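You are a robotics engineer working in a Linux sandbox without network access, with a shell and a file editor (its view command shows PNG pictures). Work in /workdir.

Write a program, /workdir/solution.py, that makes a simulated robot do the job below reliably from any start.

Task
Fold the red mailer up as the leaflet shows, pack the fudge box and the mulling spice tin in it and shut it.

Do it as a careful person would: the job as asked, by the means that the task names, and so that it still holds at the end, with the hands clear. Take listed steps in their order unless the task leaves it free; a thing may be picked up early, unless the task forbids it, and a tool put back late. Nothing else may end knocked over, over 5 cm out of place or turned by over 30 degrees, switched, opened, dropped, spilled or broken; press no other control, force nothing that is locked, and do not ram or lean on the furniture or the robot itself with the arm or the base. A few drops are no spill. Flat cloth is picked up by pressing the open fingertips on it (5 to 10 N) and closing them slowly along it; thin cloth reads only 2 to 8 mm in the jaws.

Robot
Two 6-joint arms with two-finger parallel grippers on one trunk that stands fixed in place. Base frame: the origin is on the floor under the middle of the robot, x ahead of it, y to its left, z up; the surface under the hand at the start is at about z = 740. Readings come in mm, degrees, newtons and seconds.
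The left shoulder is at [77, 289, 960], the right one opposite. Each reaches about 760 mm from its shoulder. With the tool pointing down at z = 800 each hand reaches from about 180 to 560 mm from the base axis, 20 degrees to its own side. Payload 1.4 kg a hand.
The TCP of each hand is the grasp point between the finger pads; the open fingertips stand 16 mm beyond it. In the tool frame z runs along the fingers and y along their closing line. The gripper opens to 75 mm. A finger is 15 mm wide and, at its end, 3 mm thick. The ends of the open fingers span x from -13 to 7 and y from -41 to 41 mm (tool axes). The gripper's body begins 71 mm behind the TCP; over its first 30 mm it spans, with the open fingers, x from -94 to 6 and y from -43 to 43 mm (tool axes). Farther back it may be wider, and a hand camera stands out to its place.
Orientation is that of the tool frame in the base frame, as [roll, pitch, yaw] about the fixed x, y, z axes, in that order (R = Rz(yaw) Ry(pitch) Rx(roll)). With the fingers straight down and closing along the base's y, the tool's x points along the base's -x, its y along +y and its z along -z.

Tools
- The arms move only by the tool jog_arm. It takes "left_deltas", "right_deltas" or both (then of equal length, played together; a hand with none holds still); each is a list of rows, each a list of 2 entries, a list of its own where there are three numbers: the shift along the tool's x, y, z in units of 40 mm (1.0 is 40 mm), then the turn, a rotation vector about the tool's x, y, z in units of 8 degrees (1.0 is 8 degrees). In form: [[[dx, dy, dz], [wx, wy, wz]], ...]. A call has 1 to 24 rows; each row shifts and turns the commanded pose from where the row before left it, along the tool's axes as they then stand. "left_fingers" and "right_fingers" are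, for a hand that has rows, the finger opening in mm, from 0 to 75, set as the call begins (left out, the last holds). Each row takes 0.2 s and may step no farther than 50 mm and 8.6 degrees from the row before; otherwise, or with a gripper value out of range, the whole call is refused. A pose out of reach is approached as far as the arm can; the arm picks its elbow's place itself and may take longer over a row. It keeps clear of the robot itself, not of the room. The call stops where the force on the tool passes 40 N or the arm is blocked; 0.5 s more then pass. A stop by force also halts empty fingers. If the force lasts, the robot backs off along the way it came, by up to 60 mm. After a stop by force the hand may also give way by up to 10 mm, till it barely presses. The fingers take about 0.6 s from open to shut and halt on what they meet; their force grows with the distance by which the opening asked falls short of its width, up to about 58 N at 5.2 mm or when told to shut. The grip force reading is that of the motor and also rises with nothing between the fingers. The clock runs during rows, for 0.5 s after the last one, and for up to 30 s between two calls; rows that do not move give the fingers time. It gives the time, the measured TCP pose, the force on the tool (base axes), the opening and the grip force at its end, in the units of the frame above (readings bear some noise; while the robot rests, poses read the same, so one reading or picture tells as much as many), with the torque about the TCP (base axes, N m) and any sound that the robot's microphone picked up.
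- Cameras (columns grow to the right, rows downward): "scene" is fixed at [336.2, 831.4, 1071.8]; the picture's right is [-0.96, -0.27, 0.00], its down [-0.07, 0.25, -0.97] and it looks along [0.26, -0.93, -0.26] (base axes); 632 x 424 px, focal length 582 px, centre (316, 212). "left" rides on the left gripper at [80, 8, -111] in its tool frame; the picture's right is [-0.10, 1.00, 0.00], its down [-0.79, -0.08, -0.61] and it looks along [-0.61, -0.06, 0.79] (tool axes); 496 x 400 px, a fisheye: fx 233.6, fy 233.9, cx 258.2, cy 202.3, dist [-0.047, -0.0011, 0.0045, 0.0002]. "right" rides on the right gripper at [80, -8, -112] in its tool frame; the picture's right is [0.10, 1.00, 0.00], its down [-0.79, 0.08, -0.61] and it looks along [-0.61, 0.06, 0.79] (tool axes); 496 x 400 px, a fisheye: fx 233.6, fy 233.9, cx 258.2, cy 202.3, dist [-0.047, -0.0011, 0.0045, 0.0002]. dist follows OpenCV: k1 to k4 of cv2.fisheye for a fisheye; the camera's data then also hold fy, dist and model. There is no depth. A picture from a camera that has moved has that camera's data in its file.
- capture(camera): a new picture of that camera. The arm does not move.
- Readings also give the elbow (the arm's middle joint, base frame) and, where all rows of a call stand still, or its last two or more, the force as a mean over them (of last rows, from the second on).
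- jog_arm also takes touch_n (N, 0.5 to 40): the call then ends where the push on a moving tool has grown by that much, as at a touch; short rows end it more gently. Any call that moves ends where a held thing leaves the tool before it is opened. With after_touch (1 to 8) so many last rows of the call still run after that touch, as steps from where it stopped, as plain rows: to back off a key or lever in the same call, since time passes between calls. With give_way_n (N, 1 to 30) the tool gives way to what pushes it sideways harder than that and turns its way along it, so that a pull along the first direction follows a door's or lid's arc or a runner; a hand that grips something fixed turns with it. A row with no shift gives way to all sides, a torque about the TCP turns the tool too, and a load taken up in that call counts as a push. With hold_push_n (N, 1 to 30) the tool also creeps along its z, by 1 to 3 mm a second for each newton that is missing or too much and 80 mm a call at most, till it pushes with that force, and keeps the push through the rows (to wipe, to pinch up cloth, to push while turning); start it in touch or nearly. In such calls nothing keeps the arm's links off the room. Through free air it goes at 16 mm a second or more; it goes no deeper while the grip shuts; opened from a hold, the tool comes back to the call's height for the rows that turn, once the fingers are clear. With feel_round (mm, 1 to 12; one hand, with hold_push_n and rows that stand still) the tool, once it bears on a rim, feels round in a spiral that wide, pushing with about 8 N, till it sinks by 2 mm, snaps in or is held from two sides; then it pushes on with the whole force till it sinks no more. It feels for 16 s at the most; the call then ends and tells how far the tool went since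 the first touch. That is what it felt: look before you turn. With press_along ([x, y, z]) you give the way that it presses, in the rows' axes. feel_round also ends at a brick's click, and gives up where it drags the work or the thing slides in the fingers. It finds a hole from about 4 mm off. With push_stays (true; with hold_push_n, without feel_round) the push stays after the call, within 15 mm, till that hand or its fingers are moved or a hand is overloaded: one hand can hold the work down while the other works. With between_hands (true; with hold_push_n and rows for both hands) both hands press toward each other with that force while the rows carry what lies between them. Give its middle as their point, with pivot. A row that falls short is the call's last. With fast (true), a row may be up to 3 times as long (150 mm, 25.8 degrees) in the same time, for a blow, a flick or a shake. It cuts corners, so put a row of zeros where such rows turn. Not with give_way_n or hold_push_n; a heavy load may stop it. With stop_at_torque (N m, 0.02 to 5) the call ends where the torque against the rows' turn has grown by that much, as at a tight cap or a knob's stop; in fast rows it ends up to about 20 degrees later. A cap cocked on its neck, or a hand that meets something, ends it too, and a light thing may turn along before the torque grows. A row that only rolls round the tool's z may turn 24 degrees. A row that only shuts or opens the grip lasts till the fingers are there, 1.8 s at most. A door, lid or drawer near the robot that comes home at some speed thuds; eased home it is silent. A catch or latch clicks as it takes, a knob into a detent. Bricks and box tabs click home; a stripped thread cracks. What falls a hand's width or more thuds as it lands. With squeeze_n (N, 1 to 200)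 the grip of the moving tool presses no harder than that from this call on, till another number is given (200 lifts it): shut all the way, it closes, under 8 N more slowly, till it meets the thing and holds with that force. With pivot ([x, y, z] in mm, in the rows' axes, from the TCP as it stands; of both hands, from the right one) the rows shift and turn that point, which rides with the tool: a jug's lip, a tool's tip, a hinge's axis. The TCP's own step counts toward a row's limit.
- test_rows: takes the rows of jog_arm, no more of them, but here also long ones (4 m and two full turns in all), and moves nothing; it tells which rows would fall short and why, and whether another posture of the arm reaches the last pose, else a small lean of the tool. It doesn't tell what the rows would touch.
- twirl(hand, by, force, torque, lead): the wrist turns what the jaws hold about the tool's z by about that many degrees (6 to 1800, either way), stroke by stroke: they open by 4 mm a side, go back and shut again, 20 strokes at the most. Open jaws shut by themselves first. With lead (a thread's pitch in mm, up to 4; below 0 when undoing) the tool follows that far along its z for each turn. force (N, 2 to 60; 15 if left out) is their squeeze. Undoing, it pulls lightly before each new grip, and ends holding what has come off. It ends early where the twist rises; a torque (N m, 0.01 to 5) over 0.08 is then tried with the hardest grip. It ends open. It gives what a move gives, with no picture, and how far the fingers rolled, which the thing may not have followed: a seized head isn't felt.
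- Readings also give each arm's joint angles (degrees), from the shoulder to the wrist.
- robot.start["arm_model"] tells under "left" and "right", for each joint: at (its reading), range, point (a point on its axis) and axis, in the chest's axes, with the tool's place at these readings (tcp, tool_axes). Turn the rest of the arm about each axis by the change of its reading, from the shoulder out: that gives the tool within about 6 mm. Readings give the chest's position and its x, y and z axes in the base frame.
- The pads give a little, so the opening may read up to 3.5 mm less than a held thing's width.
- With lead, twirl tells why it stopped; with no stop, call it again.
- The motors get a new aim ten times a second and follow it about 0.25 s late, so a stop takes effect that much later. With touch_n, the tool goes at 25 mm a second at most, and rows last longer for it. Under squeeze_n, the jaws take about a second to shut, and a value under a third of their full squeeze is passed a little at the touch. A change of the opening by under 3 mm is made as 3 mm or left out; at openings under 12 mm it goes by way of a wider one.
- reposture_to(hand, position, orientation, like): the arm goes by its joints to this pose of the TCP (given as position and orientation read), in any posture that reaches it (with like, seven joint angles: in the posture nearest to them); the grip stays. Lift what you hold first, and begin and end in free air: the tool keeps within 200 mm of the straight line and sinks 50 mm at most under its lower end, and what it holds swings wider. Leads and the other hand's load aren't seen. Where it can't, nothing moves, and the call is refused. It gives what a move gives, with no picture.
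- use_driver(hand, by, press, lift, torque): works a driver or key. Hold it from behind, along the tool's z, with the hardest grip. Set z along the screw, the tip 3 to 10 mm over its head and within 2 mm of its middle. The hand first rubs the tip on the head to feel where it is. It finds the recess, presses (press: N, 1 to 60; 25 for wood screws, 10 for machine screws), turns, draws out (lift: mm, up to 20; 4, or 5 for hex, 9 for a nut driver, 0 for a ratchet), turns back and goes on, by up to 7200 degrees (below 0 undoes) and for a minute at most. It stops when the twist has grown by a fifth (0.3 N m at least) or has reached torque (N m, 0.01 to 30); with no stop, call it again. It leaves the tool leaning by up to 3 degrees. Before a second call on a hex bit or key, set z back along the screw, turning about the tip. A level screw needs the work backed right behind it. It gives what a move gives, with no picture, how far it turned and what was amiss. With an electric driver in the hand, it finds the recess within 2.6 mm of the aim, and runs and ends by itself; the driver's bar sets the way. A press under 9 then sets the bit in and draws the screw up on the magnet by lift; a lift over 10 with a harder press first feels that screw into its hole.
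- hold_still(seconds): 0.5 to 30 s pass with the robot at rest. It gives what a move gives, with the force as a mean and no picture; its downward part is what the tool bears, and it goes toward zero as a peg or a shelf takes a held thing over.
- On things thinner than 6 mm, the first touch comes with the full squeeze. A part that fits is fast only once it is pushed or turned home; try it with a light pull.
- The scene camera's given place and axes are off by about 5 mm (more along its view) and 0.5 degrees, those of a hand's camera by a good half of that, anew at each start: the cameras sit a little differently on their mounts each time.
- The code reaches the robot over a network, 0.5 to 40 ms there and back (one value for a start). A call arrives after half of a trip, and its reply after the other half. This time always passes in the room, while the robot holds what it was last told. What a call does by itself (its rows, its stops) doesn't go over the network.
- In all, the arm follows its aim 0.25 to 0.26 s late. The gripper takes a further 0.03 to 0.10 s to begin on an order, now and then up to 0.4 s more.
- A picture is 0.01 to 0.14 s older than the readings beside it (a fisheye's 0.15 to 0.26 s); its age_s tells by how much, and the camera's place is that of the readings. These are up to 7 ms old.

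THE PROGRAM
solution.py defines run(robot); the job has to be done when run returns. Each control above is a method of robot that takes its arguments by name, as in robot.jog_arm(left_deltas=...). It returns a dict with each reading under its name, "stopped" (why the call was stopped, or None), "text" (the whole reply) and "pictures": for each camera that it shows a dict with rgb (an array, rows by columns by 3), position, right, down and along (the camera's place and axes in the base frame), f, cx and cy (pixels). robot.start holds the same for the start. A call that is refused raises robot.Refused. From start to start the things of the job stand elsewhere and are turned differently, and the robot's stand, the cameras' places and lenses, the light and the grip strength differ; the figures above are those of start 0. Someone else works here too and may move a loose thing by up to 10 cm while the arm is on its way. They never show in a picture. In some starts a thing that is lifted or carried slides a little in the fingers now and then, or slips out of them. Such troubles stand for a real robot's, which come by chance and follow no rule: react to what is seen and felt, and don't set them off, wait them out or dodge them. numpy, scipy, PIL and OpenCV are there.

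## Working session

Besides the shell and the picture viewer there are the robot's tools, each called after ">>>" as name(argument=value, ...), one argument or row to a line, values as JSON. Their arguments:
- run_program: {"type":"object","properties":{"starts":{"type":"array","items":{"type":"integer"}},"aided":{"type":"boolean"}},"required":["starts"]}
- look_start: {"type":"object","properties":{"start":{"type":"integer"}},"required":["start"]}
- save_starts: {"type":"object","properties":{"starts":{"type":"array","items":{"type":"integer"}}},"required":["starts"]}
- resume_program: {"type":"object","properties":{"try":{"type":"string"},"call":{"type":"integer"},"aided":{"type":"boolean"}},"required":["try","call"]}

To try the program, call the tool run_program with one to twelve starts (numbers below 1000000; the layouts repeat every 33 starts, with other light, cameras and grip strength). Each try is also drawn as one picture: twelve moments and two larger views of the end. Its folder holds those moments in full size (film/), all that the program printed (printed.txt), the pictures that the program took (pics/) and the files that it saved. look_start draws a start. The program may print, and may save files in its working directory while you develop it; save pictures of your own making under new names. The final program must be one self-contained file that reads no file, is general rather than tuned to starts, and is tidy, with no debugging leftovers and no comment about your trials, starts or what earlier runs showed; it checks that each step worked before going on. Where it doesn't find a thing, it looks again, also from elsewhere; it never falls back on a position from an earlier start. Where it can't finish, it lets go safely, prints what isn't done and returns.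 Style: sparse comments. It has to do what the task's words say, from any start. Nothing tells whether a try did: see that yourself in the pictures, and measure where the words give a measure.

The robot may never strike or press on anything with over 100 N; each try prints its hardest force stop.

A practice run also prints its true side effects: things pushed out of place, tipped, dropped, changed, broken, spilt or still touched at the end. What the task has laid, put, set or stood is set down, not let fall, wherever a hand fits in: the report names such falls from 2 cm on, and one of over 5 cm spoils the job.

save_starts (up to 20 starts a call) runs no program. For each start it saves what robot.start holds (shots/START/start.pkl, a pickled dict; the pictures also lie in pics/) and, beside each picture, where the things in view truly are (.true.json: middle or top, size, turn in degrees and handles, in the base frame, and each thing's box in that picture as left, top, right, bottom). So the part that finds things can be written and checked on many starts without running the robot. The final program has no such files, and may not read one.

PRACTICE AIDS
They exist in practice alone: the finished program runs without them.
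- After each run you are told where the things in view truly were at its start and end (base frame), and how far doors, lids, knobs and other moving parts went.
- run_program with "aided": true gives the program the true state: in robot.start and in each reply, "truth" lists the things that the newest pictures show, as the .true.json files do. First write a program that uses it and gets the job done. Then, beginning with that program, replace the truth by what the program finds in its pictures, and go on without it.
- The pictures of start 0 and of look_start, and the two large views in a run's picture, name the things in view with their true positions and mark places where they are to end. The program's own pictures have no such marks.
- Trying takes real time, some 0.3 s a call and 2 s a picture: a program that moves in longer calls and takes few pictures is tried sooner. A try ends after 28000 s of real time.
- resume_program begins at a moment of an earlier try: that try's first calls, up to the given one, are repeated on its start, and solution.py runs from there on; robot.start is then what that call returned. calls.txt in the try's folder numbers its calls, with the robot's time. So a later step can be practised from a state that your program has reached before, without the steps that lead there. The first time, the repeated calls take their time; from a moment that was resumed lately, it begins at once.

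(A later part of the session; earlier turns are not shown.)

```bash
cd /workdir && cat src/a_core.py src/b_shapes.py
```

```text
"""Folds the red mailer, packs the fudge box and the spice tin in it and shuts it.

The hand cameras' pictures are matched with a model of the blank; one filter keeps the mailer's place, the angles of
its creases and the arms' true geometry. Card springs back, so each crease is bent too far and then measured.
Lengths are in mm, angles in degrees, forces in N.
"""
import re
from contextlib import suppress
from itertools import product

import cv2
import numpy as np
from scipy.ndimage import map_coordinates
from scipy.optimize import least_squares
from scipy.spatial import ConvexHull
from scipy.spatial.transform import Rotation

HANDS = ('left', 'right')
SIDE = {'left': 1, 'right': -1}
OTHER = {'left': 'right', 'right': 'left'}
TABLE = 740.0
inv = np.linalg.inv
norm = np.linalg.norm


class Trouble(Exception):
    pass


# ---------------------------------------------------------------- geometry

def unit(v):
    v = np.asarray(v, float)
    return v / norm(v)


def pose(p=(0, 0, 0), R=None):
    M = np.eye(4)
    M[:3, 3] = p
    if R is not None:
        M[:3, :3] = R
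    return M


def rot(axis, deg):
    c, s = np.cos(np.radians(deg)), np.sin(np.radians(deg))
    if axis == 'x':
        return np.array([[1, 0, 0], [0, c, -s], [0, s, c]])
    if axis == 'y':
        return np.array([[c, 0, s], [0, 1, 0], [-s, 0, c]])
    return np.array([[c, -s, 0], [s, c, 0], [0, 0, 1]])


def turn(v):
    return cv2.Rodrigues(np.radians(np.asarray(v, float)))[0]


def turn_of(R):
    return np.degrees(Rotation.from_matrix(R).as_rotvec())


def nudge(v):
    return pose(v[:3], turn(v[3:6]))


def gap(A, B):
    return np.r_[A[:3, :3].T @ (B[:3, 3] - A[:3, 3]), turn_of(A[:3, :3].T @ B[:3, :3])]


def blend(A, B, t):
    return A @ nudge(gap(A, B) * t)


def apply(M, X):
    return np.asarray(X, float) @ M[:3, :3].T + M[:3, 3]


def planar(x, y, yaw):
    return pose([x, y, TABLE], rot('z', yaw))


def yaw_of(M):
    return np.degrees(np.arctan2(M[1, 0], M[0, 0]))


def wrap(a, period=360):
    return (a + period / 2) % period - period / 2


DOWN = np.diag([-1., 1., -1.])
TIP = (0, 0, 16)


def lean(azimuth, tilt, roll=0):
    """Fingers tilted from straight down toward the azimuth."""
    return rot('z', azimuth) @ rot('y', -tilt) @ DOWN @ rot('z', roll)


def facing(camera, azimuth=0, tilt=0):
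    """The camera's side toward one azimuth, then the fingers tilted toward the other."""
    return lean(azimuth, tilt, azimuth + 180 - camera)


def put(p, R, point=TIP):
    """Tool pose that has the tool's point at p."""
    return pose(np.asarray(p, float) - R @ np.asarray(point, float), R)


# ---------------------------------------------------------------- kinematics

LOW = np.array([-148, -88, 2, -88, 2, -118.])
HIGH = np.array([173, 118, 175, 88, 178, 118.])
STIFFNESS = np.array([80, 80, 80, 10, 10, 10.])
UPPER, FORE, WRIST, HAND = 264.0, 252.2, 74.0, np.array([44, 0, 166.6])


def links(h, q):
    """Points and axes of the six joints, and the TCP pose."""
    s = SIDE[h]
    R = rot('z', -s * q[0])
    a, b, c = np.radians([q[1], q[1] + q[2] - 13.76, q[1] + q[2] + q[3]])
    steps = np.array([[0, 0, 0], [20, 0, 0], [UPPER * np.sin(a), 0, UPPER * np.cos(a)],
                      [FORE * np.sin(b), 0, FORE * np.cos(b)], [WRIST * np.sin(c), 0, WRIST * np.cos(c)], [0, 0, 0]])
    points = np.array([60, 300 * s, 960.]) + np.cumsum(steps, 0) @ R.T
    P = R @ rot('y', np.degrees(c))
    H = P @ rot('x', -s * (q[4] - 90)) @ rot('z', -s * q[5])
    axes = np.array([[0, 0, -s], R[:, 1], R[:, 1], R[:, 1], -s * P[:, 0], -s * H[:, 2]])
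    return points, axes, pose(points[5] + H @ HAND, H)


def forward(h, q):
    return links(h, q)[2]


def inverse(h, P):
    """Joint angles for a TCP pose, and how far they are from their limits."""
    s = SIDE[h]
    R = P[:3, :3]
    w = P[:3, 3] - R @ HAND - [60, 300 * s, 960.]
    yaw = np.degrees(np.arctan2(w[1], w[0]))
    z = R[:, 2] @ rot('z', yaw)
    pitch = np.degrees(np.arctan2(z[0], z[2])) % 360
    side = np.degrees(np.arcsin(np.clip(-z[1], -1, 1)))
    roll = yaw_of((rot('z', yaw) @ rot('y', pitch) @ rot('x', side)).T @ R)
    out = np.hypot(w[0], w[1]) - 20 - WRIST * np.sin(np.radians(pitch))
    up = w[2] - WRIST * np.cos(np.radians(pitch))
    far = np.hypot(out, up)
    bend = np.arccos(np.clip((far ** 2 - UPPER ** 2 - FORE ** 2) / (2 * UPPER * FORE), -1, 1))
    q1 = np.degrees(np.arctan2(out, up) - np.arctan2(FORE * np.sin(bend), UPPER + FORE * np.cos(bend)))
    q2 = np.degrees(bend) + 13.76
    q = np.array([-s * yaw, q1, q2, pitch - q1 - q2, 90 - s * side, -s * roll])
    return q, min((q - LOW).min(), (HIGH - q).min(), (UPPER + FORE - far) / 2)


def torques(h, q, force, point=TIP):
    points, axes, P = links(h, q)
    return (np.cross(apply(P, point) - points, force) * axes).sum(1) / 1000


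def weight_torques(h, q):
    points, axes, P = links(h, q)
    masses = ((1.2, points[1:3].mean(0), 2), (1.0, points[2:4].mean(0), 3), (1.3, apply(P, [-44, 0, -130]), 6))
    tau = np.zeros(6)
    for m, c, n in masses:
        d = c - points[:n]
        tau[:n] += 0.00981 * m * (d[:, 0] * axes[:n, 1] - d[:, 1] * axes[:n, 0])
    return tau


# ---------------------------------------------------------------- cameras

def camera_pose(pic):
    U, _, V = np.linalg.svd(np.column_stack([pic['right'], pic['down'], pic['along']]))
    return pose(pic['position'], U @ V)


def distort(t, k):
    return 1 + t * t * (k[0] + t * t * (k[1] + t * t * (k[2] + t * t * k[3])))


def project(pic, C, X):
    Y = (np.asarray(X, float) - C[:3, 3]) @ C[:3, :3]
    if 'dist' in pic:
        r = np.hypot(Y[..., 0], Y[..., 1]) + 1e-9
        t = np.minimum(np.arctan2(r, Y[..., 2]), 1.6)
        k = t * distort(t, pic['dist']) / r
    else:
        k = 1 / np.maximum(Y[..., 2], 1e-3)
    return np.stack([pic['cx'] + pic['f'] * k * Y[..., 0], pic['cy'] + pic.get('fy', pic['f']) * k * Y[..., 1]], -1)


def rays(pic, C, uv):
    uv = np.asarray(uv, float)
    x, y = (uv[..., 0] - pic['cx']) / pic['f'], (uv[..., 1] - pic['cy']) / pic.get('fy', pic['f'])
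    d = np.hypot(x, y) + 1e-9
    t = np.arctan(d)
    if 'dist' in pic:
        for _ in range(8):
            t = d / distort(t, pic['dist'])
    return np.stack([np.sin(t) * x / d, np.sin(t) * y / d, np.cos(t)], -1) @ C[:3, :3].T


def on_plane(pic, C, uv, z):
    v = rays(pic, C, uv)
    return C[:3, 3] + v * ((z - C[2, 3]) / v[..., 2])[..., None]


def sample(img, uv):
    return map_coordinates(img, [uv[..., 1], uv[..., 0]], order=1, mode='constant', cval=0)


def fingertip_pixel(pic, guess):
    x0, y0 = int(guess[0]) - 20, int(guess[1]) - 20
    w = cv2.resize(pic['rgb'][y0:y0 + 50, x0:x0 + 40, 0].astype(np.float32), None, fx=4, fy=4,
                   interpolation=cv2.INTER_CUBIC)
    labels = cv2.connectedComponents((w < np.percentile(w[150:], 15) + 35).astype(np.uint8))[1]
    ys, xs = np.nonzero(labels == np.bincount(labels[-8:].ravel(), minlength=2)[1:].argmax() + 1)
    if not len(ys) or ys.min() < 25 or ys.min() > 150:
        return None
    y, x = ys.min(), xs[ys <= ys.min() + 1].mean()
    column = w[:, int(x)]
    light, dark = np.median(column[y - 24:y - 10]), np.median(column[y + 4:y + 14])
    y += 6
    while y > 0 and column[y] < (light + dark) / 2:
        y -= 1
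    return np.array([x0 + (x + .5) / 4 - .5, y0 + (y + 1) / 4 - .5]) if light - dark > 45 else None


# ---------------------------------------------------------------- arms

# Joint offsets, camera on its mount, shoulder mount, give of the joints under load, backlash.
CAL_MEAN = np.r_[np.zeros(12), 3, 0, 0, 0, -.9, 0, .15, .06, .02, .3, .5, .3, .08, 0, 0, .15, .08, .1]
CAL_SPREAD = np.r_[1, 1.2, 1.2, 2.5, 2.5, 2.5, .4, .4, .8, .35, .35, .35, 10, 6, 3, .4, .7, .4,
                   .02, .03, .03, .15, .2, .02, .01, .01, .01, .08, .08, .01]


class Arm:
    """Relates the motors' readings to where the hand truly is."""

    def __init__(self, h, start):
        self.h = h
        self.cal = CAL_MEAN.copy()
        self.read(start)
        self.aim = self.reading.copy()
        self.goal = self.pose()
        self.lens = start['pictures'][h]
        self.mount = inv(self.reading) @ camera_pose(self.lens)
        self.given_mount = self.mount.copy()
        self.tips, self.white = [], None
        self.drag = np.array([[.27, .85, .55, .5, .5, .45]] * 2)
        self.load = np.zeros(6)
        self.push = (np.zeros(3), TIP)

    def read(self, reply):
        h = self.h
        self.reading = pose(reply[h + '_position'],
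                            Rotation.from_euler('xyz', reply[h + '_orientation'], degrees=True).as_matrix())
        self.q = inverse(h, self.reading)[0]
        self.width, self.grip = reply[h + '_width'], reply[h + '_grip_force']
        self.force = np.array(reply.get(h + '_mean force', reply[h + '_wrist_force']), float)

    def pose(self, q=None, cal=None, load=0):
        q = self.q if q is None else q
        c = self.cal if cal is None else cal
        tau = weight_torques(self.h, q) - load
        P = forward(self.h, q + c[:6] + c[18:24] * tau + c[24:30] * np.tanh(tau / .1))
        shoulder = np.array([60, 300 * SIDE[self.h], 920.])
        return pose(shoulder + c[12:15], turn(c[15:18])) @ pose(-shoulder) @ P

    def now(self):
        return self.pose(load=self.load)

    def miss(self, point=TIP):
        return apply(self.goal, point) - apply(self.now(), point)

    def softness(self, point=TIP):
        """Millimetres that the point gives for each newton."""
        J = np.array([torques(self.h, self.q, d, point) for d in np.eye(3)])
        return 1000 * (J / STIFFNESS) @ J.T

    def camera(self, q=None, cal=None, load=None):
        c = self.cal if cal is None else cal
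        return self.pose(q, c, self.load if load is None else load) @ self.mount @ nudge(c[6:12])

    def solve(self, P, load=0):
        Q = P
        for _ in range(3):
            q, margin = inverse(self.h, Q)
            Q = forward(self.h, q) @ inv(self.pose(q, load=load)) @ P
        return inverse(self.h, Q)

    def sight_tips(self, pic):
        """The open fingertips in the picture fix the camera's place on its mount."""
        X = np.array([[5.2, s * (self.width / 2 + 1.8), 16] for s in (-1, 1)])
        seen = [fingertip_pixel(pic, u) for u in project(pic, self.given_mount, X)]
        if self.width < 70 or any(u is None for u in seen):
            return
        fit = least_squares(lambda v: np.r_[(project(pic, pose(v) @ self.given_mount, X) - seen).ravel(), v / 8],
                            np.zeros(3))
        if fit.cost < 2:
            self.tips.append(fit.x)
            self.mount = pose(np.median(self.tips, 0)) @ self.given_mount


class Hands:
    """Moves both arms along true poses, making up for the joints' friction and softness."""

    def __init__(self, robot):
        self.robot = robot
        self.arm = {h: Arm(h, robot.start) for h in HANDS}
        self.reply = robot.start
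        self.clicks, self.carrying = 0, False

    def take(self, reply):
        self.reply = reply
        self.clicks += reply['text'].count('click')
        for arm in self.arm.values():
            arm.read(reply)
        return reply

    def picture(self, name):
        return self.robot.capture(camera=name)['pictures'][name]

    def move(self, left=None, right=None, force=None, fingers=None, step=30, spin=7, wait=1, **options):
        """left, right: a pose or a list of them. force: {hand: (force or one per pose, tool point)} to exert."""
        ways = {h: list(w) if isinstance(w, list) else [w] for h, w in zip(HANDS, (left, right)) if w is not None}
        force = force or {}
        for h in force:
            ways.setdefault(h, [self.arm[h].goal])
        count = max(map(len, ways.values()))
        ways = {h: [self.arm[h].goal] + w + w[-1:] * (count - len(w)) for h, w in ways.items()}
        poses, marks = {h: [] for h in ways}, []
        for i in range(count):
            gaps = [gap(w[i], w[i + 1]) for w in ways.values()]
            n = max(1, int(np.ceil(max(max(norm(g[:3]) / step, norm(g[3:]) / spin) for g in gaps) - 1e-6)))
            marks += [i - 1 + (j + 1) / n for j in range(n)]
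            for h, w in ways.items():
                poses[h] += [blend(w[i], w[i + 1], (j + 1) / n) for j in range(n)]
        aims, heading = {}, {}
        for h in poses:
            pushes, point = force.get(h, (np.zeros(3), TIP))
            pushes = np.atleast_2d(pushes)
            pushes = np.column_stack([np.interp(marks, range(len(pushes)), f) for f in pushes.T])
            aims[h], heading[h] = self.aims_for(h, poses[h], pushes, point)
        if not self.send(aims, wait, fingers or {}, options):
            return False
        for h in poses:
            arm = self.arm[h]
            arm.goal = poses[h][-1]
            if not arm.load.any():
                lag = (inverse(h, arm.aim)[0] - arm.q) * heading[h]
                for j in np.nonzero(heading[h] * (lag < 2.5))[0]:
                    k = int(heading[h][j] > 0)
                    arm.drag[k, j] += .6 * (np.clip(lag[j], .1, 1.6) - arm.drag[k, j])
        return True

    def grip(self, h, opening, wait=4, **options):
        """Sets the fingers while the arm keeps its aim."""
        return self.send({h: [self.arm[h].aim]}, wait, {h: opening}, options)

    def aims_for(self, h, poses, pushes, point):
        arm = self.arm[h]
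        q_at, aims, heading = arm.q.copy(), [], np.zeros(6)
        for P, push in zip(poses, pushes):
            q, margin = arm.solve(P)
            load = torques(h, q, push, point)
            if load.any():
                q, margin = arm.solve(P, load)
            if margin < -3:
                raise Trouble('a pose is out of the %s arm\'s reach' % h)
            moving = np.abs(q - q_at) > .08
            heading = np.sign(q - q_at) * moving
            q_at = np.where(moving, q, q_at)
            q = q + heading * np.where(heading > 0, arm.drag[1], arm.drag[0]) + np.degrees(load / STIFFNESS)
            q = np.clip(q, LOW + .5, HIGH - .5)
            q[2] = max(q[2], 17)
            aims.append(forward(h, q))
        arm.load, arm.push = load, (push, point)
        return aims, heading

    def send(self, aims, wait, fingers, options):
        for h, opening in fingers.items():
            options[h + '_fingers'] = float(np.clip(opening, 0, 75))
            aims.setdefault(h, [self.arm[h].aim] * len(next(iter(aims.values()))))
        rows = {h: [] for h in aims}
        last = {h: self.arm[h].aim for h in aims}
        for i in range(len(next(iter(aims.values())))):
            gaps = [gap(last[h], aims[h][i]) for h in aims]
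            n = int(np.ceil(max(max(norm(g[:3]) / 48, norm(g[3:]) / 8.4, 1e-6) for g in gaps)))
            for h in aims:
                rows[h] += [blend(last[h], aims[h][i], (j + 1) / n) for j in range(n)]
                last[h] = aims[h][i]
        rows = {h: r + r[-1:] * wait for h, r in rows.items()}
        count = len(next(iter(rows.values())))
        for first in range(0, count, 24):
            for h in rows:
                arm, deltas = self.arm[h], []
                for P in rows[h][first:first + 24]:
                    g = gap(arm.aim, P)
                    deltas.append([(g[:3] / 40).tolist(), (g[3:] / 8).tolist()])
                    arm.aim = P
                options[h + '_deltas'] = deltas
            try:
                reply = self.take(self.robot.jog_arm(**options))
            except self.robot.Refused as refusal:
                for h in rows:
                    self.anchor(h)
                    self.arm[h].goal = self.arm[h].now()
                raise Trouble('a move was refused (%s)' % refusal)
            if slip := not self.carrying and re.search(r'stopped in row (\d+).*left the tool', reply['text']):
                rest = {h: rows.get(h, [arm.aim] * count)[first + int(slip[1]) - 1:] for h, arm in self.arm.items()}
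                for h in HANDS:
                    self.anchor(h)
                return self.send(rest, 0, {}, options)
            short = [h for h in rows if h + ' hand out of reach' in reply['text']]
            if reply['stopped'] or short:
                for h in HANDS if reply['stopped'] else short:
                    arm = self.arm[h]
                    self.anchor(h)
                    arm.load, arm.push = np.zeros(6), (np.zeros(3), TIP)
                    arm.goal = arm.now()
                return False
        return True

    def anchor(self, h):
        """After a call that was cut short the aim is set anew to where the arm stands."""
        self.arm[h].aim = self.arm[h].reading.copy()
        with suppress(self.robot.Refused):
            self.take(self.robot.reposture_to(hand=h, position=self.reply[h + '_position'],
                                              orientation=self.reply[h + '_orientation']))

    def settle(self, *hands, within=1.0, point=TIP):
        """Repeats the last goal till the fingertips are there."""
        for _ in range(4):
            off = [h for h in hands if norm(self.arm[h].miss(point)) > within]
            if not off or not self.move(**{h: self.arm[h].goal for h in off}, wait=0):
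                break

    def insist(self, h, along, point=TIP, within=1.0, most=14, tries=4):
        """Pushes harder or less along these directions till the fingertip is at its goal."""
        arm, along = self.arm[h], np.atleast_2d(along)
        for _ in range(tries):
            miss = along @ arm.miss(point)
            if norm(miss) < within:
                return True
            push = arm.push[0] + np.linalg.solve(along @ arm.softness(point) @ along.T, miss) @ along
            if not self.move(force={h: (push * min(1, most / norm(push)), point)}):
                return False
        return norm(along @ arm.miss(point)) < 2 * within


# ---------------------------------------------------------------- the robot's bulk

def hull(points):
    h = ConvexHull(points)
    return np.asarray(points, float)[h.vertices], np.unique(h.equations.round(6), axis=0)


def block(lo, hi):
    return [[x, y, z] for x in (lo[0], hi[0]) for y in (lo[1], hi[1]) for z in (lo[2], hi[2])]


def prism(x, z0, z1, r):
    return [[x + r * np.cos(a), r * np.sin(a), z] for a in np.arange(8) * np.pi / 4 for z in (z0, z1)]


FINGER = np.array([[x, y, z] for x, z, t in ((6, 16, 3), (-6, 16, 3), (-20, 0, 5), (-45, -28, 8), (6, -45, 23), (6, -60, 23),
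                                             (-45, -60, 23)) for y in (0, t)], float)
FINGER_HULLS = {s: hull(FINGER * [1, s, 1]) for s in (-1, 1)}
BODY_HULLS = [hull(p) for p in (
    block((-94, -43, -90), (6, 43, -60)), block((-97, -43, -60), (-45, 43, -48)), prism(-44, -90, -195, 31),
    block((-15, -14, -126), (75, 14, -112)), block((72, -22, -135), (104, 22, -103)))]


def hand_hulls(opening):
    parts = []
    for s, (corners, planes) in FINGER_HULLS.items():
        shift = np.array([0, s * opening / 2, 0])
        parts.append((corners + shift, np.c_[planes[:, :3], planes[:, 3] - planes[:, :3] @ shift]))
    return parts + BODY_HULLS


def arm_balls(h, q, opening):
    """Centres and radii of balls that cover the arm, from the shoulder out."""
    points, axes, P = links(h, q)
    out = SIDE[h] * axes[4]
    along = lambda a, b, n, r: np.c_[np.linspace(a, b, n), np.full(n, r)]
    w = opening / 2
    hand = np.array([[-44, 0, -166, 33], [-44, 0, -135, 31], [-44, 0, -105, 31], [10, 0, -119, 12], [35, 0, -119, 12],
                     [60, 0, -119, 12], [88, 0, -119, 22]]
                    + [[x, y, -75, 30] for x in (-18, -70) for y in (-22, 22)]
                    + [[x, s * (w + y), z, r] for s in (-1, 1)
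                       for x, y, z, r in ((-10, 8, -42, 20), (-40, 5, -45, 18), (-8, 3, -14, 15), (0, 2, 8, 8))], float)
    hand[:, :3] = apply(P, hand[:, :3])
    return np.r_[along(points[1], points[2], 6, 42), along(points[2], points[3], 7, 36),
                 along(points[3] + 45 * out, points[4] + 78 * out, 3, 35), hand]


def ball_gap(a, b):
    return (norm(a[:, None, :3] - b[None, :, :3], axis=2) - a[:, None, 3] - b[None, :, 3]).min()


def stand_gap(h, balls):
    """Room to the robot's platform, its pole and the arm's own upper part."""
    b = balls[9:]
    d = np.maximum(np.abs(b[:, :3] - [30, 0, 812]) - [138, 405, 48], 0)
    own = np.r_[balls[:9], [[60, 300 * SIDE[h], z, 45] for z in (880, 920, 960)]]
    return min((norm(d, axis=1) - b[:, 3]).min(), (np.hypot(b[:, 0] + 32, b[:, 1]) - b[:, 3] - 35).min(),
               ball_gap(own, balls[16:]))


def hull_gaps(P, opening, points):
    """Distance of each point from the fingers and from the hand's body."""
    X = apply(inv(P), points)
    d = np.array([(X @ planes[:, :3].T + planes[:, 3]).max(1) for _, planes in hand_hulls(opening)])
    return d[:2].min(0), d[2:].min(0)
```

```bash
cd /workdir && cat src/c_mailer.py src/d_sight.py
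```

```text
# ---------------------------------------------------------------- the mailer
# Its frame: x to the right, y toward the lid, z up from the table. Outlines are those of the flat blank.

OUT = {'left': -1, 'right': 1}


def both_sides(half):
    return half + [(-x, y) for x, y in half[::-1]]


PANELS = {  # parent, a point on the crease, the way out from it, outline
    'base': (None, (0, 0), (0, 0), both_sides([(93.3, -56.5), (93.3, 56.5)])),
    'front wall': ('base', (0, -56.5), (0, -1),
                   both_sides([(0, -109), (8, -112), (11, -120), (90, -120), (90, -56.5)])),
    'back wall': ('base', (0, 56.5), (0, 1), both_sides([(90, 56.5), (90, 119.4)])),
    'lid': ('back wall', (0, 119.4), (0, 1), both_sides([(82, 119.4), (82, 229)])),
    'tuck flap': ('lid', (0, 229), (0, 1), both_sides([(77, 229), (77, 266), (72, 279), (59, 284)]))}
EAR = [(90, 61), (141, 61), (141, 103.5), (116, 116.5), (90, 116.5)]
for _side, _s in OUT.items():
    for _name, _parent, _x, _outline in (
            ('front ear', 'front wall', 90, [(x, -y) for x, y in EAR[::-1]]),
            ('back ear', 'back wall', 90, EAR),
            ('outer wall', 'base', 93.3, [(93.3, -58), (156.3, -58), (156.3, 58), (93.3, 58)]),
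            ('wall top', _side + ' outer wall', 156.3, [(156.3, -53), (163.1, -52.5), (163.1, 52.5), (156.3, 53)]),
            ('inner wall', _side + ' wall top', 163.1, [(163.1, -52.5), (223.5, -51), (223.5, 51), (163.1, 52.5)]),
            ('lid wing', 'lid', 82, [(82, 122), (100, 127), (120, 146), (134, 170), (134, 203), (82, 221)])):
        PANELS[_side + ' ' + _name] = (_parent, (_s * _x, 0), (_s, 0), [(_s * x, y) for x, y in _outline[::_s]])
NAMES = list(PANELS)
CREASES = NAMES[1:]


def hangs_on(name, crease):
    return name == crease or (name != 'base' and hangs_on(PANELS[name][0], crease))


def panel_map():
    grid = np.full((900, 1000), -1, np.int16)
    for k, name in enumerate(NAMES):
        cv2.fillPoly(grid, [np.round((np.array(PANELS[name][3]) + [250, 140]) * 32).astype(np.int32)], k, shift=4)
    return grid


def panel_at(flat):
    cell = np.clip(np.round((flat[..., :2] + [250, 140]) * 2), 0, [999, 899]).astype(int)
    return PANEL_MAP[cell[..., 1], cell[..., 0]]


def rim(outline, spacing, inset=0):
    """Rows of x, y, the way out, and the number of the outline's side."""
    corners, rows = np.array(outline, float), []
    for k, (a, b) in enumerate(zip(corners, np.roll(corners, -1, 0))):
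        length = norm(b - a)
        if length > 2 * inset + 1:
            d = (b - a) / length
            out = np.array([d[1], -d[0]]) * np.sign(cv2.contourArea(corners.astype(np.float32), True))
            rows += [[*(a + d * t), *out, k] for t in np.linspace(inset, length - inset, int(length / spacing) + 1)]
    return np.array(rows)


def dots(outline, spacing=7):
    corners = np.array(outline, np.float32)
    lo, hi = corners.min(0), corners.max(0)
    inside = [(x, y) for x in np.arange(lo[0], hi[0], spacing) for y in np.arange(lo[1], hi[1], spacing)
              if cv2.pointPolygonTest(corners, (float(x), float(y)), True) > 2]
    flat = np.r_[rim(outline, 4)[:, :2], np.reshape(inside, (-1, 2))]
    return np.c_[flat, np.full(len(flat), 1.5)]


PANEL_MAP = panel_map()
DOTS = {name: dots(panel[3]) for name, panel in PANELS.items()}
RIM = np.vstack([np.c_[r, np.full(len(r), k)] for k, r in enumerate(rim(p[3], 5, 3) for p in PANELS.values())])
CUT = panel_at(RIM[:, :2] + 1.2 * RIM[:, 2:4]) < 0
HANGS = np.array([[hangs_on(name, crease) for crease in CREASES] for name in NAMES])
PIVOTS = np.array([[*p[1], 1.5] for p in PANELS.values()])
AXES = np.array([[p[2][1], -p[2][0], 0.] for p in PANELS.values()])


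def frames(angles):
    """Where each panel of the flat blank is when the creases stand at these angles."""
    F = {'base': np.eye(4)}
    for name, at, axis in zip(CREASES, PIVOTS[1:], AXES[1:]):
        R = turn(axis * angles.get(name, 0))
        F[name] = F[PANELS[name][0]] @ pose(at - R @ at, R)
    return F


def card_dots(angles):
    return np.vstack([apply(M, DOTS[name]) for name, M in frames(angles).items()])


def first_hit(F, eye, points):
    """How far along the rays to the points the first panel lies, in shares of their lengths."""
    nearest = np.full(len(points), np.inf)
    for k, M in enumerate(F):
        start, way = (eye - M[:3, 3]) @ M[:3, :3], (points - eye) @ M[:3, :3]
        for z in (.2, 2.8):
            t = (z - start[2]) / (way[:, 2] + 1e-9)
            hit = (t > 0) & (panel_at(start + way * t[:, None]) == k)
            nearest[hit] = np.minimum(nearest[hit], t[hit])
    return nearest


# ---------------------------------------------------------------- sight

class View:
    """A hand's picture with the light's colour cast taken out and the robot's own parts masked."""

    def __init__(self, hands, h):
        self.arm = arm = hands.arm[h]
        self.pic = pic = hands.picture(h)
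        self.q, self.load = arm.q.copy(), arm.load.copy()
        rgb = pic['rgb'].astype(np.float32)
        if arm.white is None:
            low = rgb.min(2)
            white = np.median(rgb[low > np.percentile(low, 70)], 0)
            arm.white = white / white.mean()
        r, g, b = cv2.split(cv2.GaussianBlur(rgb / arm.white, (0, 0), .6))
        self.blue, self.warm, self.tan = b, (r - b) / (r + b + 15), (g - b) / (r + 25)
        self.green = (g - r) / (g + r + 15)
        self.free = clear_of_robot(self.camera(), arm, hands.arm[OTHER[h]])
        self.card = (self.warm > .33) & (r > 1.15 * g)
        self.light = (self.warm < .15) & (b > .45 * np.percentile(b, 95))

    def camera(self, cal=None):
        return self.arm.camera(self.q, cal, self.load)


def clear_of_robot(C, arm, mate):
    """The pixels that show neither the camera's own hand nor the other arm."""
    rows, columns = arm.lens['rgb'].shape[:2]
    v = rays(arm.lens, C, np.stack(np.meshgrid(np.arange(3.5, columns, 8), np.arange(3.5, rows, 8)), -1))
    balls = arm_balls(mate.h, mate.q, mate.width)
    way = apply(mate.now() @ inv(mate.reading), balls[:, :3]) - C[:3, 3]
    hidden = (v @ way.T > np.sqrt(np.maximum((way ** 2).sum(1) - (balls[:, 3] + 4) ** 2, 0))).any(2) | (v @ C[:3, 2] < .52)
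    hidden = cv2.resize(hidden.astype(np.uint8), (columns, rows), interpolation=cv2.INTER_NEAREST)
    for corners, _ in hand_hulls(arm.width)[:5]:
        a, b = np.triu_indices(len(corners))
        pixels = project(arm.lens, arm.mount, (corners[a] + corners[b]) / 2)
        cv2.fillConvexPoly(hidden, cv2.convexHull(np.round(pixels).astype(np.int32)), 1)
    return 1 - cv2.dilate(hidden, np.ones((7, 7), np.uint8))


def card_edges(F, eye, use):
    """Points of the outline against the background and of cut edges that face the eye."""
    rows = np.nonzero(use[RIM[:, 5].astype(int)])[0]
    M = F[RIM[rows, 5].astype(int)]
    mid = M[:, :3, 3] + M[:, :3, 0] * RIM[rows, :1] + M[:, :3, 1] * RIM[rows, 1:2] + 1.5 * M[:, :3, 2]
    out, face = M[:, :3, 0] * RIM[rows, 2:3] + M[:, :3, 1] * RIM[rows, 3:4], M[:, :3, 2]
    along, ray = np.cross(face, out), mid - eye
    across = np.cross(along, ray)
    across *= np.sign((across * out).sum(1, keepdims=True) + 1e-9) / (norm(across, axis=1, keepdims=True) + 1e-9)
    X = mid + 1.5 * face * np.sign((across * face).sum(1, keepdims=True))
    broad = norm(np.cross(along, ray), axis=1) > .3 * norm(ray, axis=1)
    outline = broad & np.isinf(first_hit(F, eye, np.r_[X + .9 * across, X + 4 * across])).reshape(2, -1).all(0)
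    cut = broad & CUT[rows] & ((out * ray).sum(1) < -.4 * norm(ray, axis=1))
    cut[cut] = ((first_hit(F, eye, mid[cut] + 1.5 * out[cut]) > .99)
                & (np.abs(first_hit(F, eye, mid[cut] + 5 * out[cut]) - 1) > .02))
    both = lambda a, b: np.r_[a[outline], b[cut]]
    return both(X, mid), both(along, along), both(across, across), both(rows, rows), both(~outline, cut)


def edges_in_view(lens, free, C, F, use):
    """The edge points that a camera has in view, with their pixels, ways along and across, and pixels per mm."""
    X, along, across, rows, cut = card_edges(F, C[:3, 3], use)
    u = project(lens, C, X)
    keep = sample(free, u) > .5
    X, along, across, rows, cut, u = (a[keep] for a in (X, along, across, rows, cut, u))
    t = project(lens, C, X + along) - u
    n = np.c_[t[:, 1], -t[:, 0]] / (norm(t, axis=1, keepdims=True) + 1e-9)
    n *= np.sign(((project(lens, C, X + across) - u) * n).sum(1, keepdims=True))
    slope = np.column_stack([((project(lens, C, X + .1 * e) - u) * n).sum(1) * 10 for e in np.eye(3)])
    return dict(X=X, rows=rows, cut=cut, u=u, t=t, n=n, slope=slope)


def edge_jacobian(e, chosen, C, F):
    """How the chosen points move across their edges with the camera and the creases, and their variance."""
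    X, g, rows, cut = (e[k][chosen] for k in ('X', 'slope', 'rows', 'cut'))
    pivots = np.einsum('kij,kj->ki', F[1:, :3, :3], PIVOTS[1:]) + F[1:, :3, 3]
    axes = np.einsum('kij,kj->ki', F[1:, :3, :3], AXES[1:])
    swing = np.einsum('nkj,nj->nk', np.cross(axes, X[:, None] - pivots), g) * HANGS[RIM[rows, 5].astype(int)]
    _, side, count = np.unique(RIM[rows, 4] + 20 * RIM[rows, 5], return_inverse=True, return_counts=True)
    return (np.c_[-g @ C[:3, :3], np.radians(np.c_[np.cross(g, X - C[:3, 3]) @ C[:3, :3], swing])],
            (.3 + .3 * cut + .2 * (g * g).sum(1)) * (1 + count[side] / 3))


def find_edges(view, C, F, use, reach):
    """Adds to each edge point its pixel offset, whether it was found, and whether the picture denies it."""
    e = edges_in_view(view.pic, view.free, C, F, use)
    u, t, n, cut = e['u'], e['t'], e['n'], e['cut']
    s = np.arange(-reach - 3.5, reach + 3.6, .5)
    line = u[:, None] + n[:, None] * s[:, None]
    blue, warm, tan = (np.mean([sample(image, line + k * t[:, None]) for k in ks], 0) for image, ks in (
        (view.blue, (-1.5, 0, 1.5)), (view.warm, (-1.5, 0, 1.5)), (view.tan, (-3, -1.5, 0, 1.5, 3))))
    inner, before, at, after, outer = slice(0, -14), slice(6, -8), slice(7, -7), slice(8, -6), slice(14, None)
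    level = (blue[:, inner] + blue[:, outer]) / 2
    step = ((warm[:, inner] > .25) & (warm[:, outer] < .16) & (blue[:, outer] > 1.6 * blue[:, inner] + 12)
            & (blue[:, at] <= level) & (blue[:, after] > level))
    step_at = .5 * (level - blue[:, at]) / np.maximum(blue[:, after] - blue[:, at], 1e-3)
    ridge = ((tan[:, at] - np.maximum(tan[:, inner], tan[:, outer]) > .035) & (warm[:, at] > .15)
             & (tan[:, at] >= tan[:, before]) & (tan[:, at] > tan[:, after]))
    ridge_at = .25 * (tan[:, after] - tan[:, before]) / np.maximum(2 * tan[:, at] - tan[:, after] - tan[:, before], 1e-6)
    seen = np.where(cut[:, None], ridge, step) & (sample(view.free, line[:, at]) > .5)
    offsets = s[at] + np.where(cut[:, None], ridge_at, step_at)
    i, j = np.arange(len(u)), np.where(seen, np.abs(offsets), 1e9).argmin(1)
    found, middle = seen[i, j], len(s) // 2
    on = lambda mask, k: sample(mask, line[:, middle + k]) > .5
    denied = ~found & np.where(cut, on(view.card, 0) | on(view.light, 0), on(view.card, 6) | on(view.light, -6))
    return dict(e, offset=offsets[i, j], found=found, denied=denied)


def edge_score(e):
    weight = np.where(e['cut'], .7, 1)
    return (weight * (e['found'] / (1 + (e['offset'] / 3) ** 2) - .7 * e['denied'])).sum()


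def panel_frames(angles):
    return np.array(list(frames(dict(zip(CREASES, angles))).values()))


def fit_edges(view, guess, start, spread, use, reaches):
    """Fits the camera's pose in the mailer's frame and the creases' angles; gives them with their information."""
    (C0, angles0), (C, angles) = guess, start
    prior = inv(spread)
    for reach in reaches:
        F = panel_frames(angles)
        e = find_edges(view, C, F, use, reach)
        (J, variance), offset = edge_jacobian(e, e['found'], C, F), e['offset'][e['found']]
        off, d = np.r_[gap(C0, C), angles - angles0], np.zeros(len(prior))
        for scale in (.6, .4, .3, .3):
            w = 1 / variance / (1 + ((offset - J @ d) / max(1, scale * reach)) ** 2) ** 2
            information = (J.T * w) @ J
            d = np.linalg.solve(prior + information, (J.T * w) @ offset - prior @ off)
        pull = (J.T * w) @ (offset - J @ d)
        C, angles = C @ nudge(d[:6]), angles + d[6:]
    return C, angles, information, pull


def sweep(view, C, F, use, shift, spin):
    """Searches for the slide and turn on the table that lays the model over the red in the picture."""
    X, _, across, _, cut = card_edges(F, C[:3, 3], use)
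    X, across = X[~cut][::2], across[~cut][::2]
    body = np.vstack([apply(M, DOTS[name][::40]) for M, name, wanted in zip(F, NAMES, use) if wanted])
    points = np.r_[X + 6 * across, X - 6 * across, body]
    signs = np.r_[-np.ones(len(X)), np.ones(len(X) + len(body))]
    image = np.pad((view.card.astype(np.float32) - view.light) * view.free, 1)
    random = np.random.default_rng(0)
    size = np.array([shift, shift, spin])
    trials = np.r_[np.zeros((1, 3)), random.uniform(-1, 1, (int(np.clip(shift ** 2 * spin / 300, 300, 9000)), 3)) * size]
    for jitter in (.12, .06, .03, .015, 0):
        c, s = np.cos(np.radians(trials[:, 2:])), np.sin(np.radians(trials[:, 2:]))
        moved = np.stack([c * points[:, 0] - s * points[:, 1] + trials[:, :1], s * points[:, 0] + c * points[:, 1]
                          + trials[:, 1:2], 0 * c + points[:, 2]], -1)
        u = np.clip(np.round(project(view.pic, C, moved)) + 1, 0, np.array(image.shape[::-1]) - 1).astype(int)
        scores = image[u[..., 1], u[..., 0]] @ signs / len(signs) - .01 * ((trials / size) ** 2).sum(1)
        best = trials[np.argsort(-scores)[:25]]
        trials = np.r_[best, np.repeat(best, 12, 0) + random.normal(size=(300, 3)) * jitter * np.clip(size, 15, [130, 130, 70])]
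    return pose([*best[0, :2], 0], rot('z', best[0, 2]))


class Tracker:
    """Kalman filter over both arms' calibration, the mailer's place and its creases' angles."""
    CAL = {'left': slice(0, 30), 'right': slice(30, 60)}
    PLACE, ANGLES = slice(60, 63), slice(63, None)

    def __init__(self, hands):
        self.hands = hands
        self.x = np.r_[CAL_MEAN, CAL_MEAN, 400, 0, 0, np.zeros(len(CREASES))]
        self.P = np.diag(np.r_[CAL_SPREAD, CAL_SPREAD, 200, 200, 180, np.full(len(CREASES), .2)] ** 2)
        self.rocking, self.table_edge = .1, 290

    @property
    def B(self):
        return planar(*self.x[self.PLACE])

    @property
    def angles(self):
        return dict(zip(CREASES, self.x[self.ANGLES]))

    def doubt(self, name):
        k = 63 + CREASES.index(name)
        return np.sqrt(self.P[k, k])

    def expect(self, angles, spread):
        for name, angle in angles.items():
            k = 63 + CREASES.index(name)
            self.x[k], self.P[k], self.P[:, k] = angle, 0, 0
            self.P[k, k] = spread ** 2

    def loosen(self, spread, *names):
        for name in names:
            k = 63 + CREASES.index(name)
            self.P[k, k] += spread ** 2

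    def moved(self, shift, spin, to=None):
        if to is not None:
            self.x[self.PLACE] = *to[:2, 3], yaw_of(to)
        self.P[self.PLACE, self.PLACE] += np.diag([shift, shift, spin]) ** 2

    def predict(self, view, x):
        """The camera in the mailer's frame, and how it and the angles change with the state."""
        seen_from = lambda x: inv(planar(*x[self.PLACE])) @ view.camera(x[self.CAL[view.arm.h]])
        C, J = seen_from(x), np.zeros((6 + len(CREASES), len(x)))
        for k in np.r_[self.CAL[view.arm.h], self.PLACE]:
            J[:6, k] = gap(C, seen_from(x + .01 * (np.arange(len(x)) == k))) / .01
        J[6:, self.ANGLES] = np.eye(len(CREASES))
        return C, J

    def noise(self, C):
        rock = np.column_stack([gap(C, nudge(v) @ C) for v in np.diag([0, 0, 1.5, 1, 1, 0]) * self.rocking])
        N = np.diag(np.r_[[.4] * 3, [.1] * 3, [.3] * len(CREASES)] ** 2)
        N[:6, :6] += rock @ rock.T
        return N

    def match(self, view, search, spin=0):
        """Fits the model to the picture; search gives ranges for the creases that may stand anywhere."""
        C0, J = self.predict(view, self.x)
        spread = J @ self.P @ J.T + self.noise(C0)
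        guess = C0, self.x[self.ANGLES]
        C, angles = pose(R=rot('z', -spin)) @ C0, guess[1].copy()
        use = ~HANGS[:, [CREASES.index(name) for name in search]].any(1)
        shift = 3 * np.sqrt(np.trace(spread[:3, :3]) / 2 + np.trace(spread[3:6, 3:6]) * 4)
        if shift > 14:
            yaw = np.sqrt(self.P[62, 62])
            C = inv(sweep(view, C, panel_frames(angles), use, min(shift, 230), min(3 * yaw + 3, 30))) @ C
        wide = (16, 12) if shift > 30 else ()
        C, angles = fit_edges(view, guess, (C, angles), spread, use, wide + (9, 6, 4))[:2]
        for name, (low, high) in search.items():
            k = CREASES.index(name)
            use = ~HANGS[:, [CREASES.index(n) for n in list(search)[list(search).index(name) + 1:]]].any(1)

            def merit(angle):
                F = panel_frames(np.where(np.arange(len(angles)) == k, angle, angles))
                return edge_score(find_edges(view, C, F, use, 4)) - ((angle - guess[1][k]) / self.doubt(name)) ** 2 / 2

            angles[k] = max(np.arange(low, high + 1, 4), key=merit)
        C, angles, information, pull = fit_edges(view, guess, (C, angles), spread, use, (6, 4, 3, 2.5))
        e, off = find_edges(view, C, panel_frames(angles), use, 2.5), np.r_[gap(C0, C), angles - guess[1]]
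        found, surprise = e['found'].sum(), off @ np.linalg.solve(spread, off)
        good = found > 25 and e['denied'].sum() < .35 * found and surprise < 45
        return dict(C=C, angles=angles, information=information, pull=pull,
                    edges=e, surprise=surprise, #dev
                    good=good, score=edge_score(e) - surprise / 2)

    def promise(self, h, P, names):
        """The largest doubt about these creases that a look from this hand pose would leave."""
        arm, F = self.hands.arm[h], panel_frames(self.x[self.ANGLES])
        W = P @ arm.mount
        C = inv(self.B) @ W
        e = edges_in_view(arm.lens, clear_of_robot(W, arm, self.hands.arm[OTHER[h]]), C, F, np.ones(len(NAMES), bool))
        ray = rays(arm.lens, W, e['u'])
        on_light = W[0, 3] + ray[:, 0] * (W[2, 3] - TABLE) / np.maximum(-ray[:, 2], 1e-3) > self.table_edge + 15
        J, variance = edge_jacobian(e, on_light | e['cut'], C, F)
        prior = np.diag(np.r_[[4] * 3, [1] * 3, np.sqrt(np.diag(self.P)[self.ANGLES]) + .3] ** -2)
        doubts = np.sqrt(np.diag(inv(prior + (J.T / (variance * (1 + 2 * e['cut'][on_light | e['cut']]))) @ J)))
        return max([norm(doubts[:3])] + [doubts[6 + CREASES.index(name)] for name in names])

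    def absorb(self, view, fit):
        one = np.eye(len(fit['pull']))
        soften = inv(one + fit['information'] @ self.noise(fit['C']))
        information, pull = soften @ fit['information'], soften @ fit['pull']
        x = self.x.copy()
        x[self.PLACE] = *(B := view.camera() @ inv(fit['C']))[:2, 3], x[62] + wrap(yaw_of(B) - x[62])
        for _ in range(3):
            C, J = self.predict(view, x)
            gain = self.P @ J.T @ inv(one + information @ J @ self.P @ J.T)
            off = np.r_[gap(fit['C'], C), x[self.ANGLES] - fit['angles']] + J @ (self.x - x)
            x = self.x + gain @ (pull - information @ off)
        P = self.P - gain @ information @ J @ self.P
        self.x, self.P = x, (P + P.T) / 2
        for h, arm in self.hands.arm.items():
            before = arm.now()
            arm.cal = x[self.CAL[h]].copy()
            arm.goal = arm.now() @ inv(before) @ arm.goal

    def look(self, h, search=None):
        """Takes a picture and brings the state up to date; tells whether the mailer was recognised."""
        self.view = view = View(self.hands, h)
        view.arm.sight_tips(view.pic)
        offsets = np.arange(6) + self.CAL[h].start
        self.P[offsets, offsets] += .06 ** 2
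        search, sure = search or {}, self.P.copy()
        dump_look(self, view, search); self.searched = search #dev
        if self.P[62, 62] > 90 ** 2:
            fit = max((self.match(view, search, spin) for spin in range(0, 360, 45)), key=lambda f: f['score'])
        else:
            fit = self.match(view, search)
        for shift, spin, bend in ((8, 3, 4), (45, 12, 6)):
            if fit['good']:
                break
            report_look(self, view, fit, 'BAD') #dev
            self.moved(shift, spin)
            self.loosen(bend, *[name for name, angle in self.angles.items() if abs(angle) > 3])
            fit = self.match(view, search)
        if fit['good']:
            before = self.B, view.camera() #dev
            self.absorb(view, fit)
            report_look(self, view, fit, 'ok', before) #dev
        else:
            report_look(self, view, fit, 'LOST') #dev
            self.P = sure
        return fit['good']


ITEMS = {'fudge box': dict(size=(125, 42, 18), squeeze=11), 'mulling spice tin': dict(size=(80, 48, 18), squeeze=22)}
BEARINGS = np.array([[np.cos(a), np.sin(a)] for a in np.arange(32) * np.pi / 16])
CELL, CORNER = 1.6, np.array([120, -680])


def from_above(view, height, *images):
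    """The images as they would look on a level plane; columns run along x, rows along y."""
    x, y = np.meshgrid(np.arange(448) * CELL + CORNER[0], np.arange(848) * CELL + CORNER[1])
    u = project(view.pic, view.camera(), np.stack([x, y, np.full(x.shape, height)], -1)).astype(np.float32)
    return [cv2.remap(image.astype(np.float32), u[..., 0], u[..., 1], cv2.INTER_LINEAR) for image in images]


def near_edge(view):
    """The x at which the table begins, or None if the picture does not show it."""
    card, light, free = (image[150:-150] for image in from_above(view, TABLE, view.card, view.light, view.free))
    seen = (free > .99) & (card < .5)
    share = ((light > .5) & seen).sum(0)[:140] / np.maximum(seen.sum(0)[:140], 1)
    known = seen.sum(0)[:140] > 60
    off = np.nonzero(known & (share < .6))[0]
    if known[60:].all():
        return CORNER[0] + CELL * (off.max() + 4 if len(off) else known.argmax())


def item_blobs(view, name, height):
    """Outlines of patches of the item's colour, and which of their points border on what is in view."""
    tan, green, blue, card, light, free = from_above(view, height, view.tan, view.green, view.blue, view.card, view.light, view.free)
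    ground, free = (card + light > .5) & (free > .99), free > .99
    square = lambda n: np.ones((n, n), np.uint8)
    smooth = cv2.GaussianBlur(blue, (0, 0), 4)
    texture = np.abs(cv2.GaussianBlur(blue, (0, 0), .8) - smooth) / (smooth + 10)
    if name == 'fudge box':
        tan = cv2.GaussianBlur(tan - .5 * green * (green > -.12), (0, 0), 1)
        plain = np.where((light > .9) & free, tan, np.median(tan[(light > .9) & free]) if (light[free] > .9).any() else 0)
        plain = cv2.medianBlur(np.clip(plain[::4, ::4] * 1000 + 100, 0, 255).astype(np.uint8), 25)
        tan -= (cv2.resize(plain.astype(np.float32), tan.shape[::-1]) - 100) / 1000
        ink = cv2.morphologyEx(cv2.GaussianBlur(blue, (0, 0), .6), cv2.MORPH_BLACKHAT, square(5)) / (smooth + 10)
        masks = [tan > level for level in (.016, .028, .05, .09)]
        masks += [cv2.morphologyEx((ink > level).astype(np.uint8), cv2.MORPH_CLOSE, square(7)) > 0 for level in (.014, .03)]
        masks = [mask & (green < .02) & (green > -.2) for mask in masks]
    else:
        masks = [(green > level) & (tan > -.02) for level in (.07, .14)]
    a, b, _ = ITEMS[name]['size']
    open_view = cv2.erode(free.astype(np.uint8), square(7))
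    for mask in masks:
        mask = cv2.morphologyEx((mask & free).astype(np.uint8), cv2.MORPH_CLOSE, square(3))
        for contour in cv2.findContours(cv2.morphologyEx(mask, cv2.MORPH_OPEN, square(5)), cv2.RETR_EXTERNAL,
                                        cv2.CHAIN_APPROX_NONE)[0]:
            area, cells = cv2.contourArea(contour), contour[:, 0]
            if not .3 < area * CELL ** 2 / (a * b) < 4 or area < .75 * cv2.contourArea(cv2.convexHull(contour)):
                continue
            filled = cv2.drawContours(np.zeros_like(mask), [contour], 0, 1, -1)
            around = (cv2.dilate(filled, square(21)) > cv2.dilate(filled, square(9))) & free
            inside = filled > 0
            lettered = np.median(texture[inside]) > .009 and np.percentile(tan[inside], 80) > .03
            if around.any() and lettered and (height > TABLE + 10 or ground[around].mean() > .93):
                yield cells * CELL + CORNER, open_view[cells[:, 1], cells[:, 0]] > 0


def item_corners(size):
    return np.array(block((-size[0] / 2, -size[1] / 2, 0), (size[0] / 2, size[1] / 2, size[2])))


def find_item(view, name, plausible, floor=TABLE):
    """The item's underside pose and its size as it lies, or None if it is not seen at a plausible place."""
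    eye, fits = view.camera()[:3, 3], []
    a, b, c = ITEMS[name]['size']
    postures = [((a, b, c), 0, 0), ((a, c, b), 0, 1.2)]
    if floor > TABLE:
        postures += [((a, b, c), pitch, .8) for pitch in (40, -40)]
    for outline, shown in item_blobs(view, name, floor + 9):
        reach, middle = outline @ BEARINGS.T, np.r_[outline.mean(0), floor]
        shown, far = shown[reach.argmax(0)], norm(middle - eye)
        if far > 720 or not plausible(middle):
            continue
        for (size, pitch, handicap), yaw in product(postures, (0, 60, 120)):
            corners = item_corners(size)

            def placed(v):
                R = rot('z', v[2]) @ rot('y', pitch * (1 + np.tanh(v[4] / 40)))
                return pose([v[0], v[1], floor - (corners @ R[2]).min()], R)

            def misfit(v):
                X = apply(placed(v), corners) - eye
                d = ((eye + X * (floor + 9 - eye[2]) / X[:, 2:])[:, :2] @ BEARINGS.T).max(0) - reach.max(0) - v[3]
                return np.r_[np.where(shown | (d < 0), d, .05 * d), 2 * v[3], v[4] / 30]

            fit = least_squares(misfit, [*middle[:2], yaw, 0, 0], loss='soft_l1', f_scale=2, max_nfev=20)
            error = np.sqrt(2 * fit.cost / len(BEARINGS)) * 200 / max(200, far) + handicap + 3 * (1 - shown.mean())
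            if error < 3.4:
                fits.append(dict(pose=placed(fit.x), size=size, floor=floor, doubt=error + far / 250))
    return min(fits, key=lambda fit: fit['doubt'], default=None)
```

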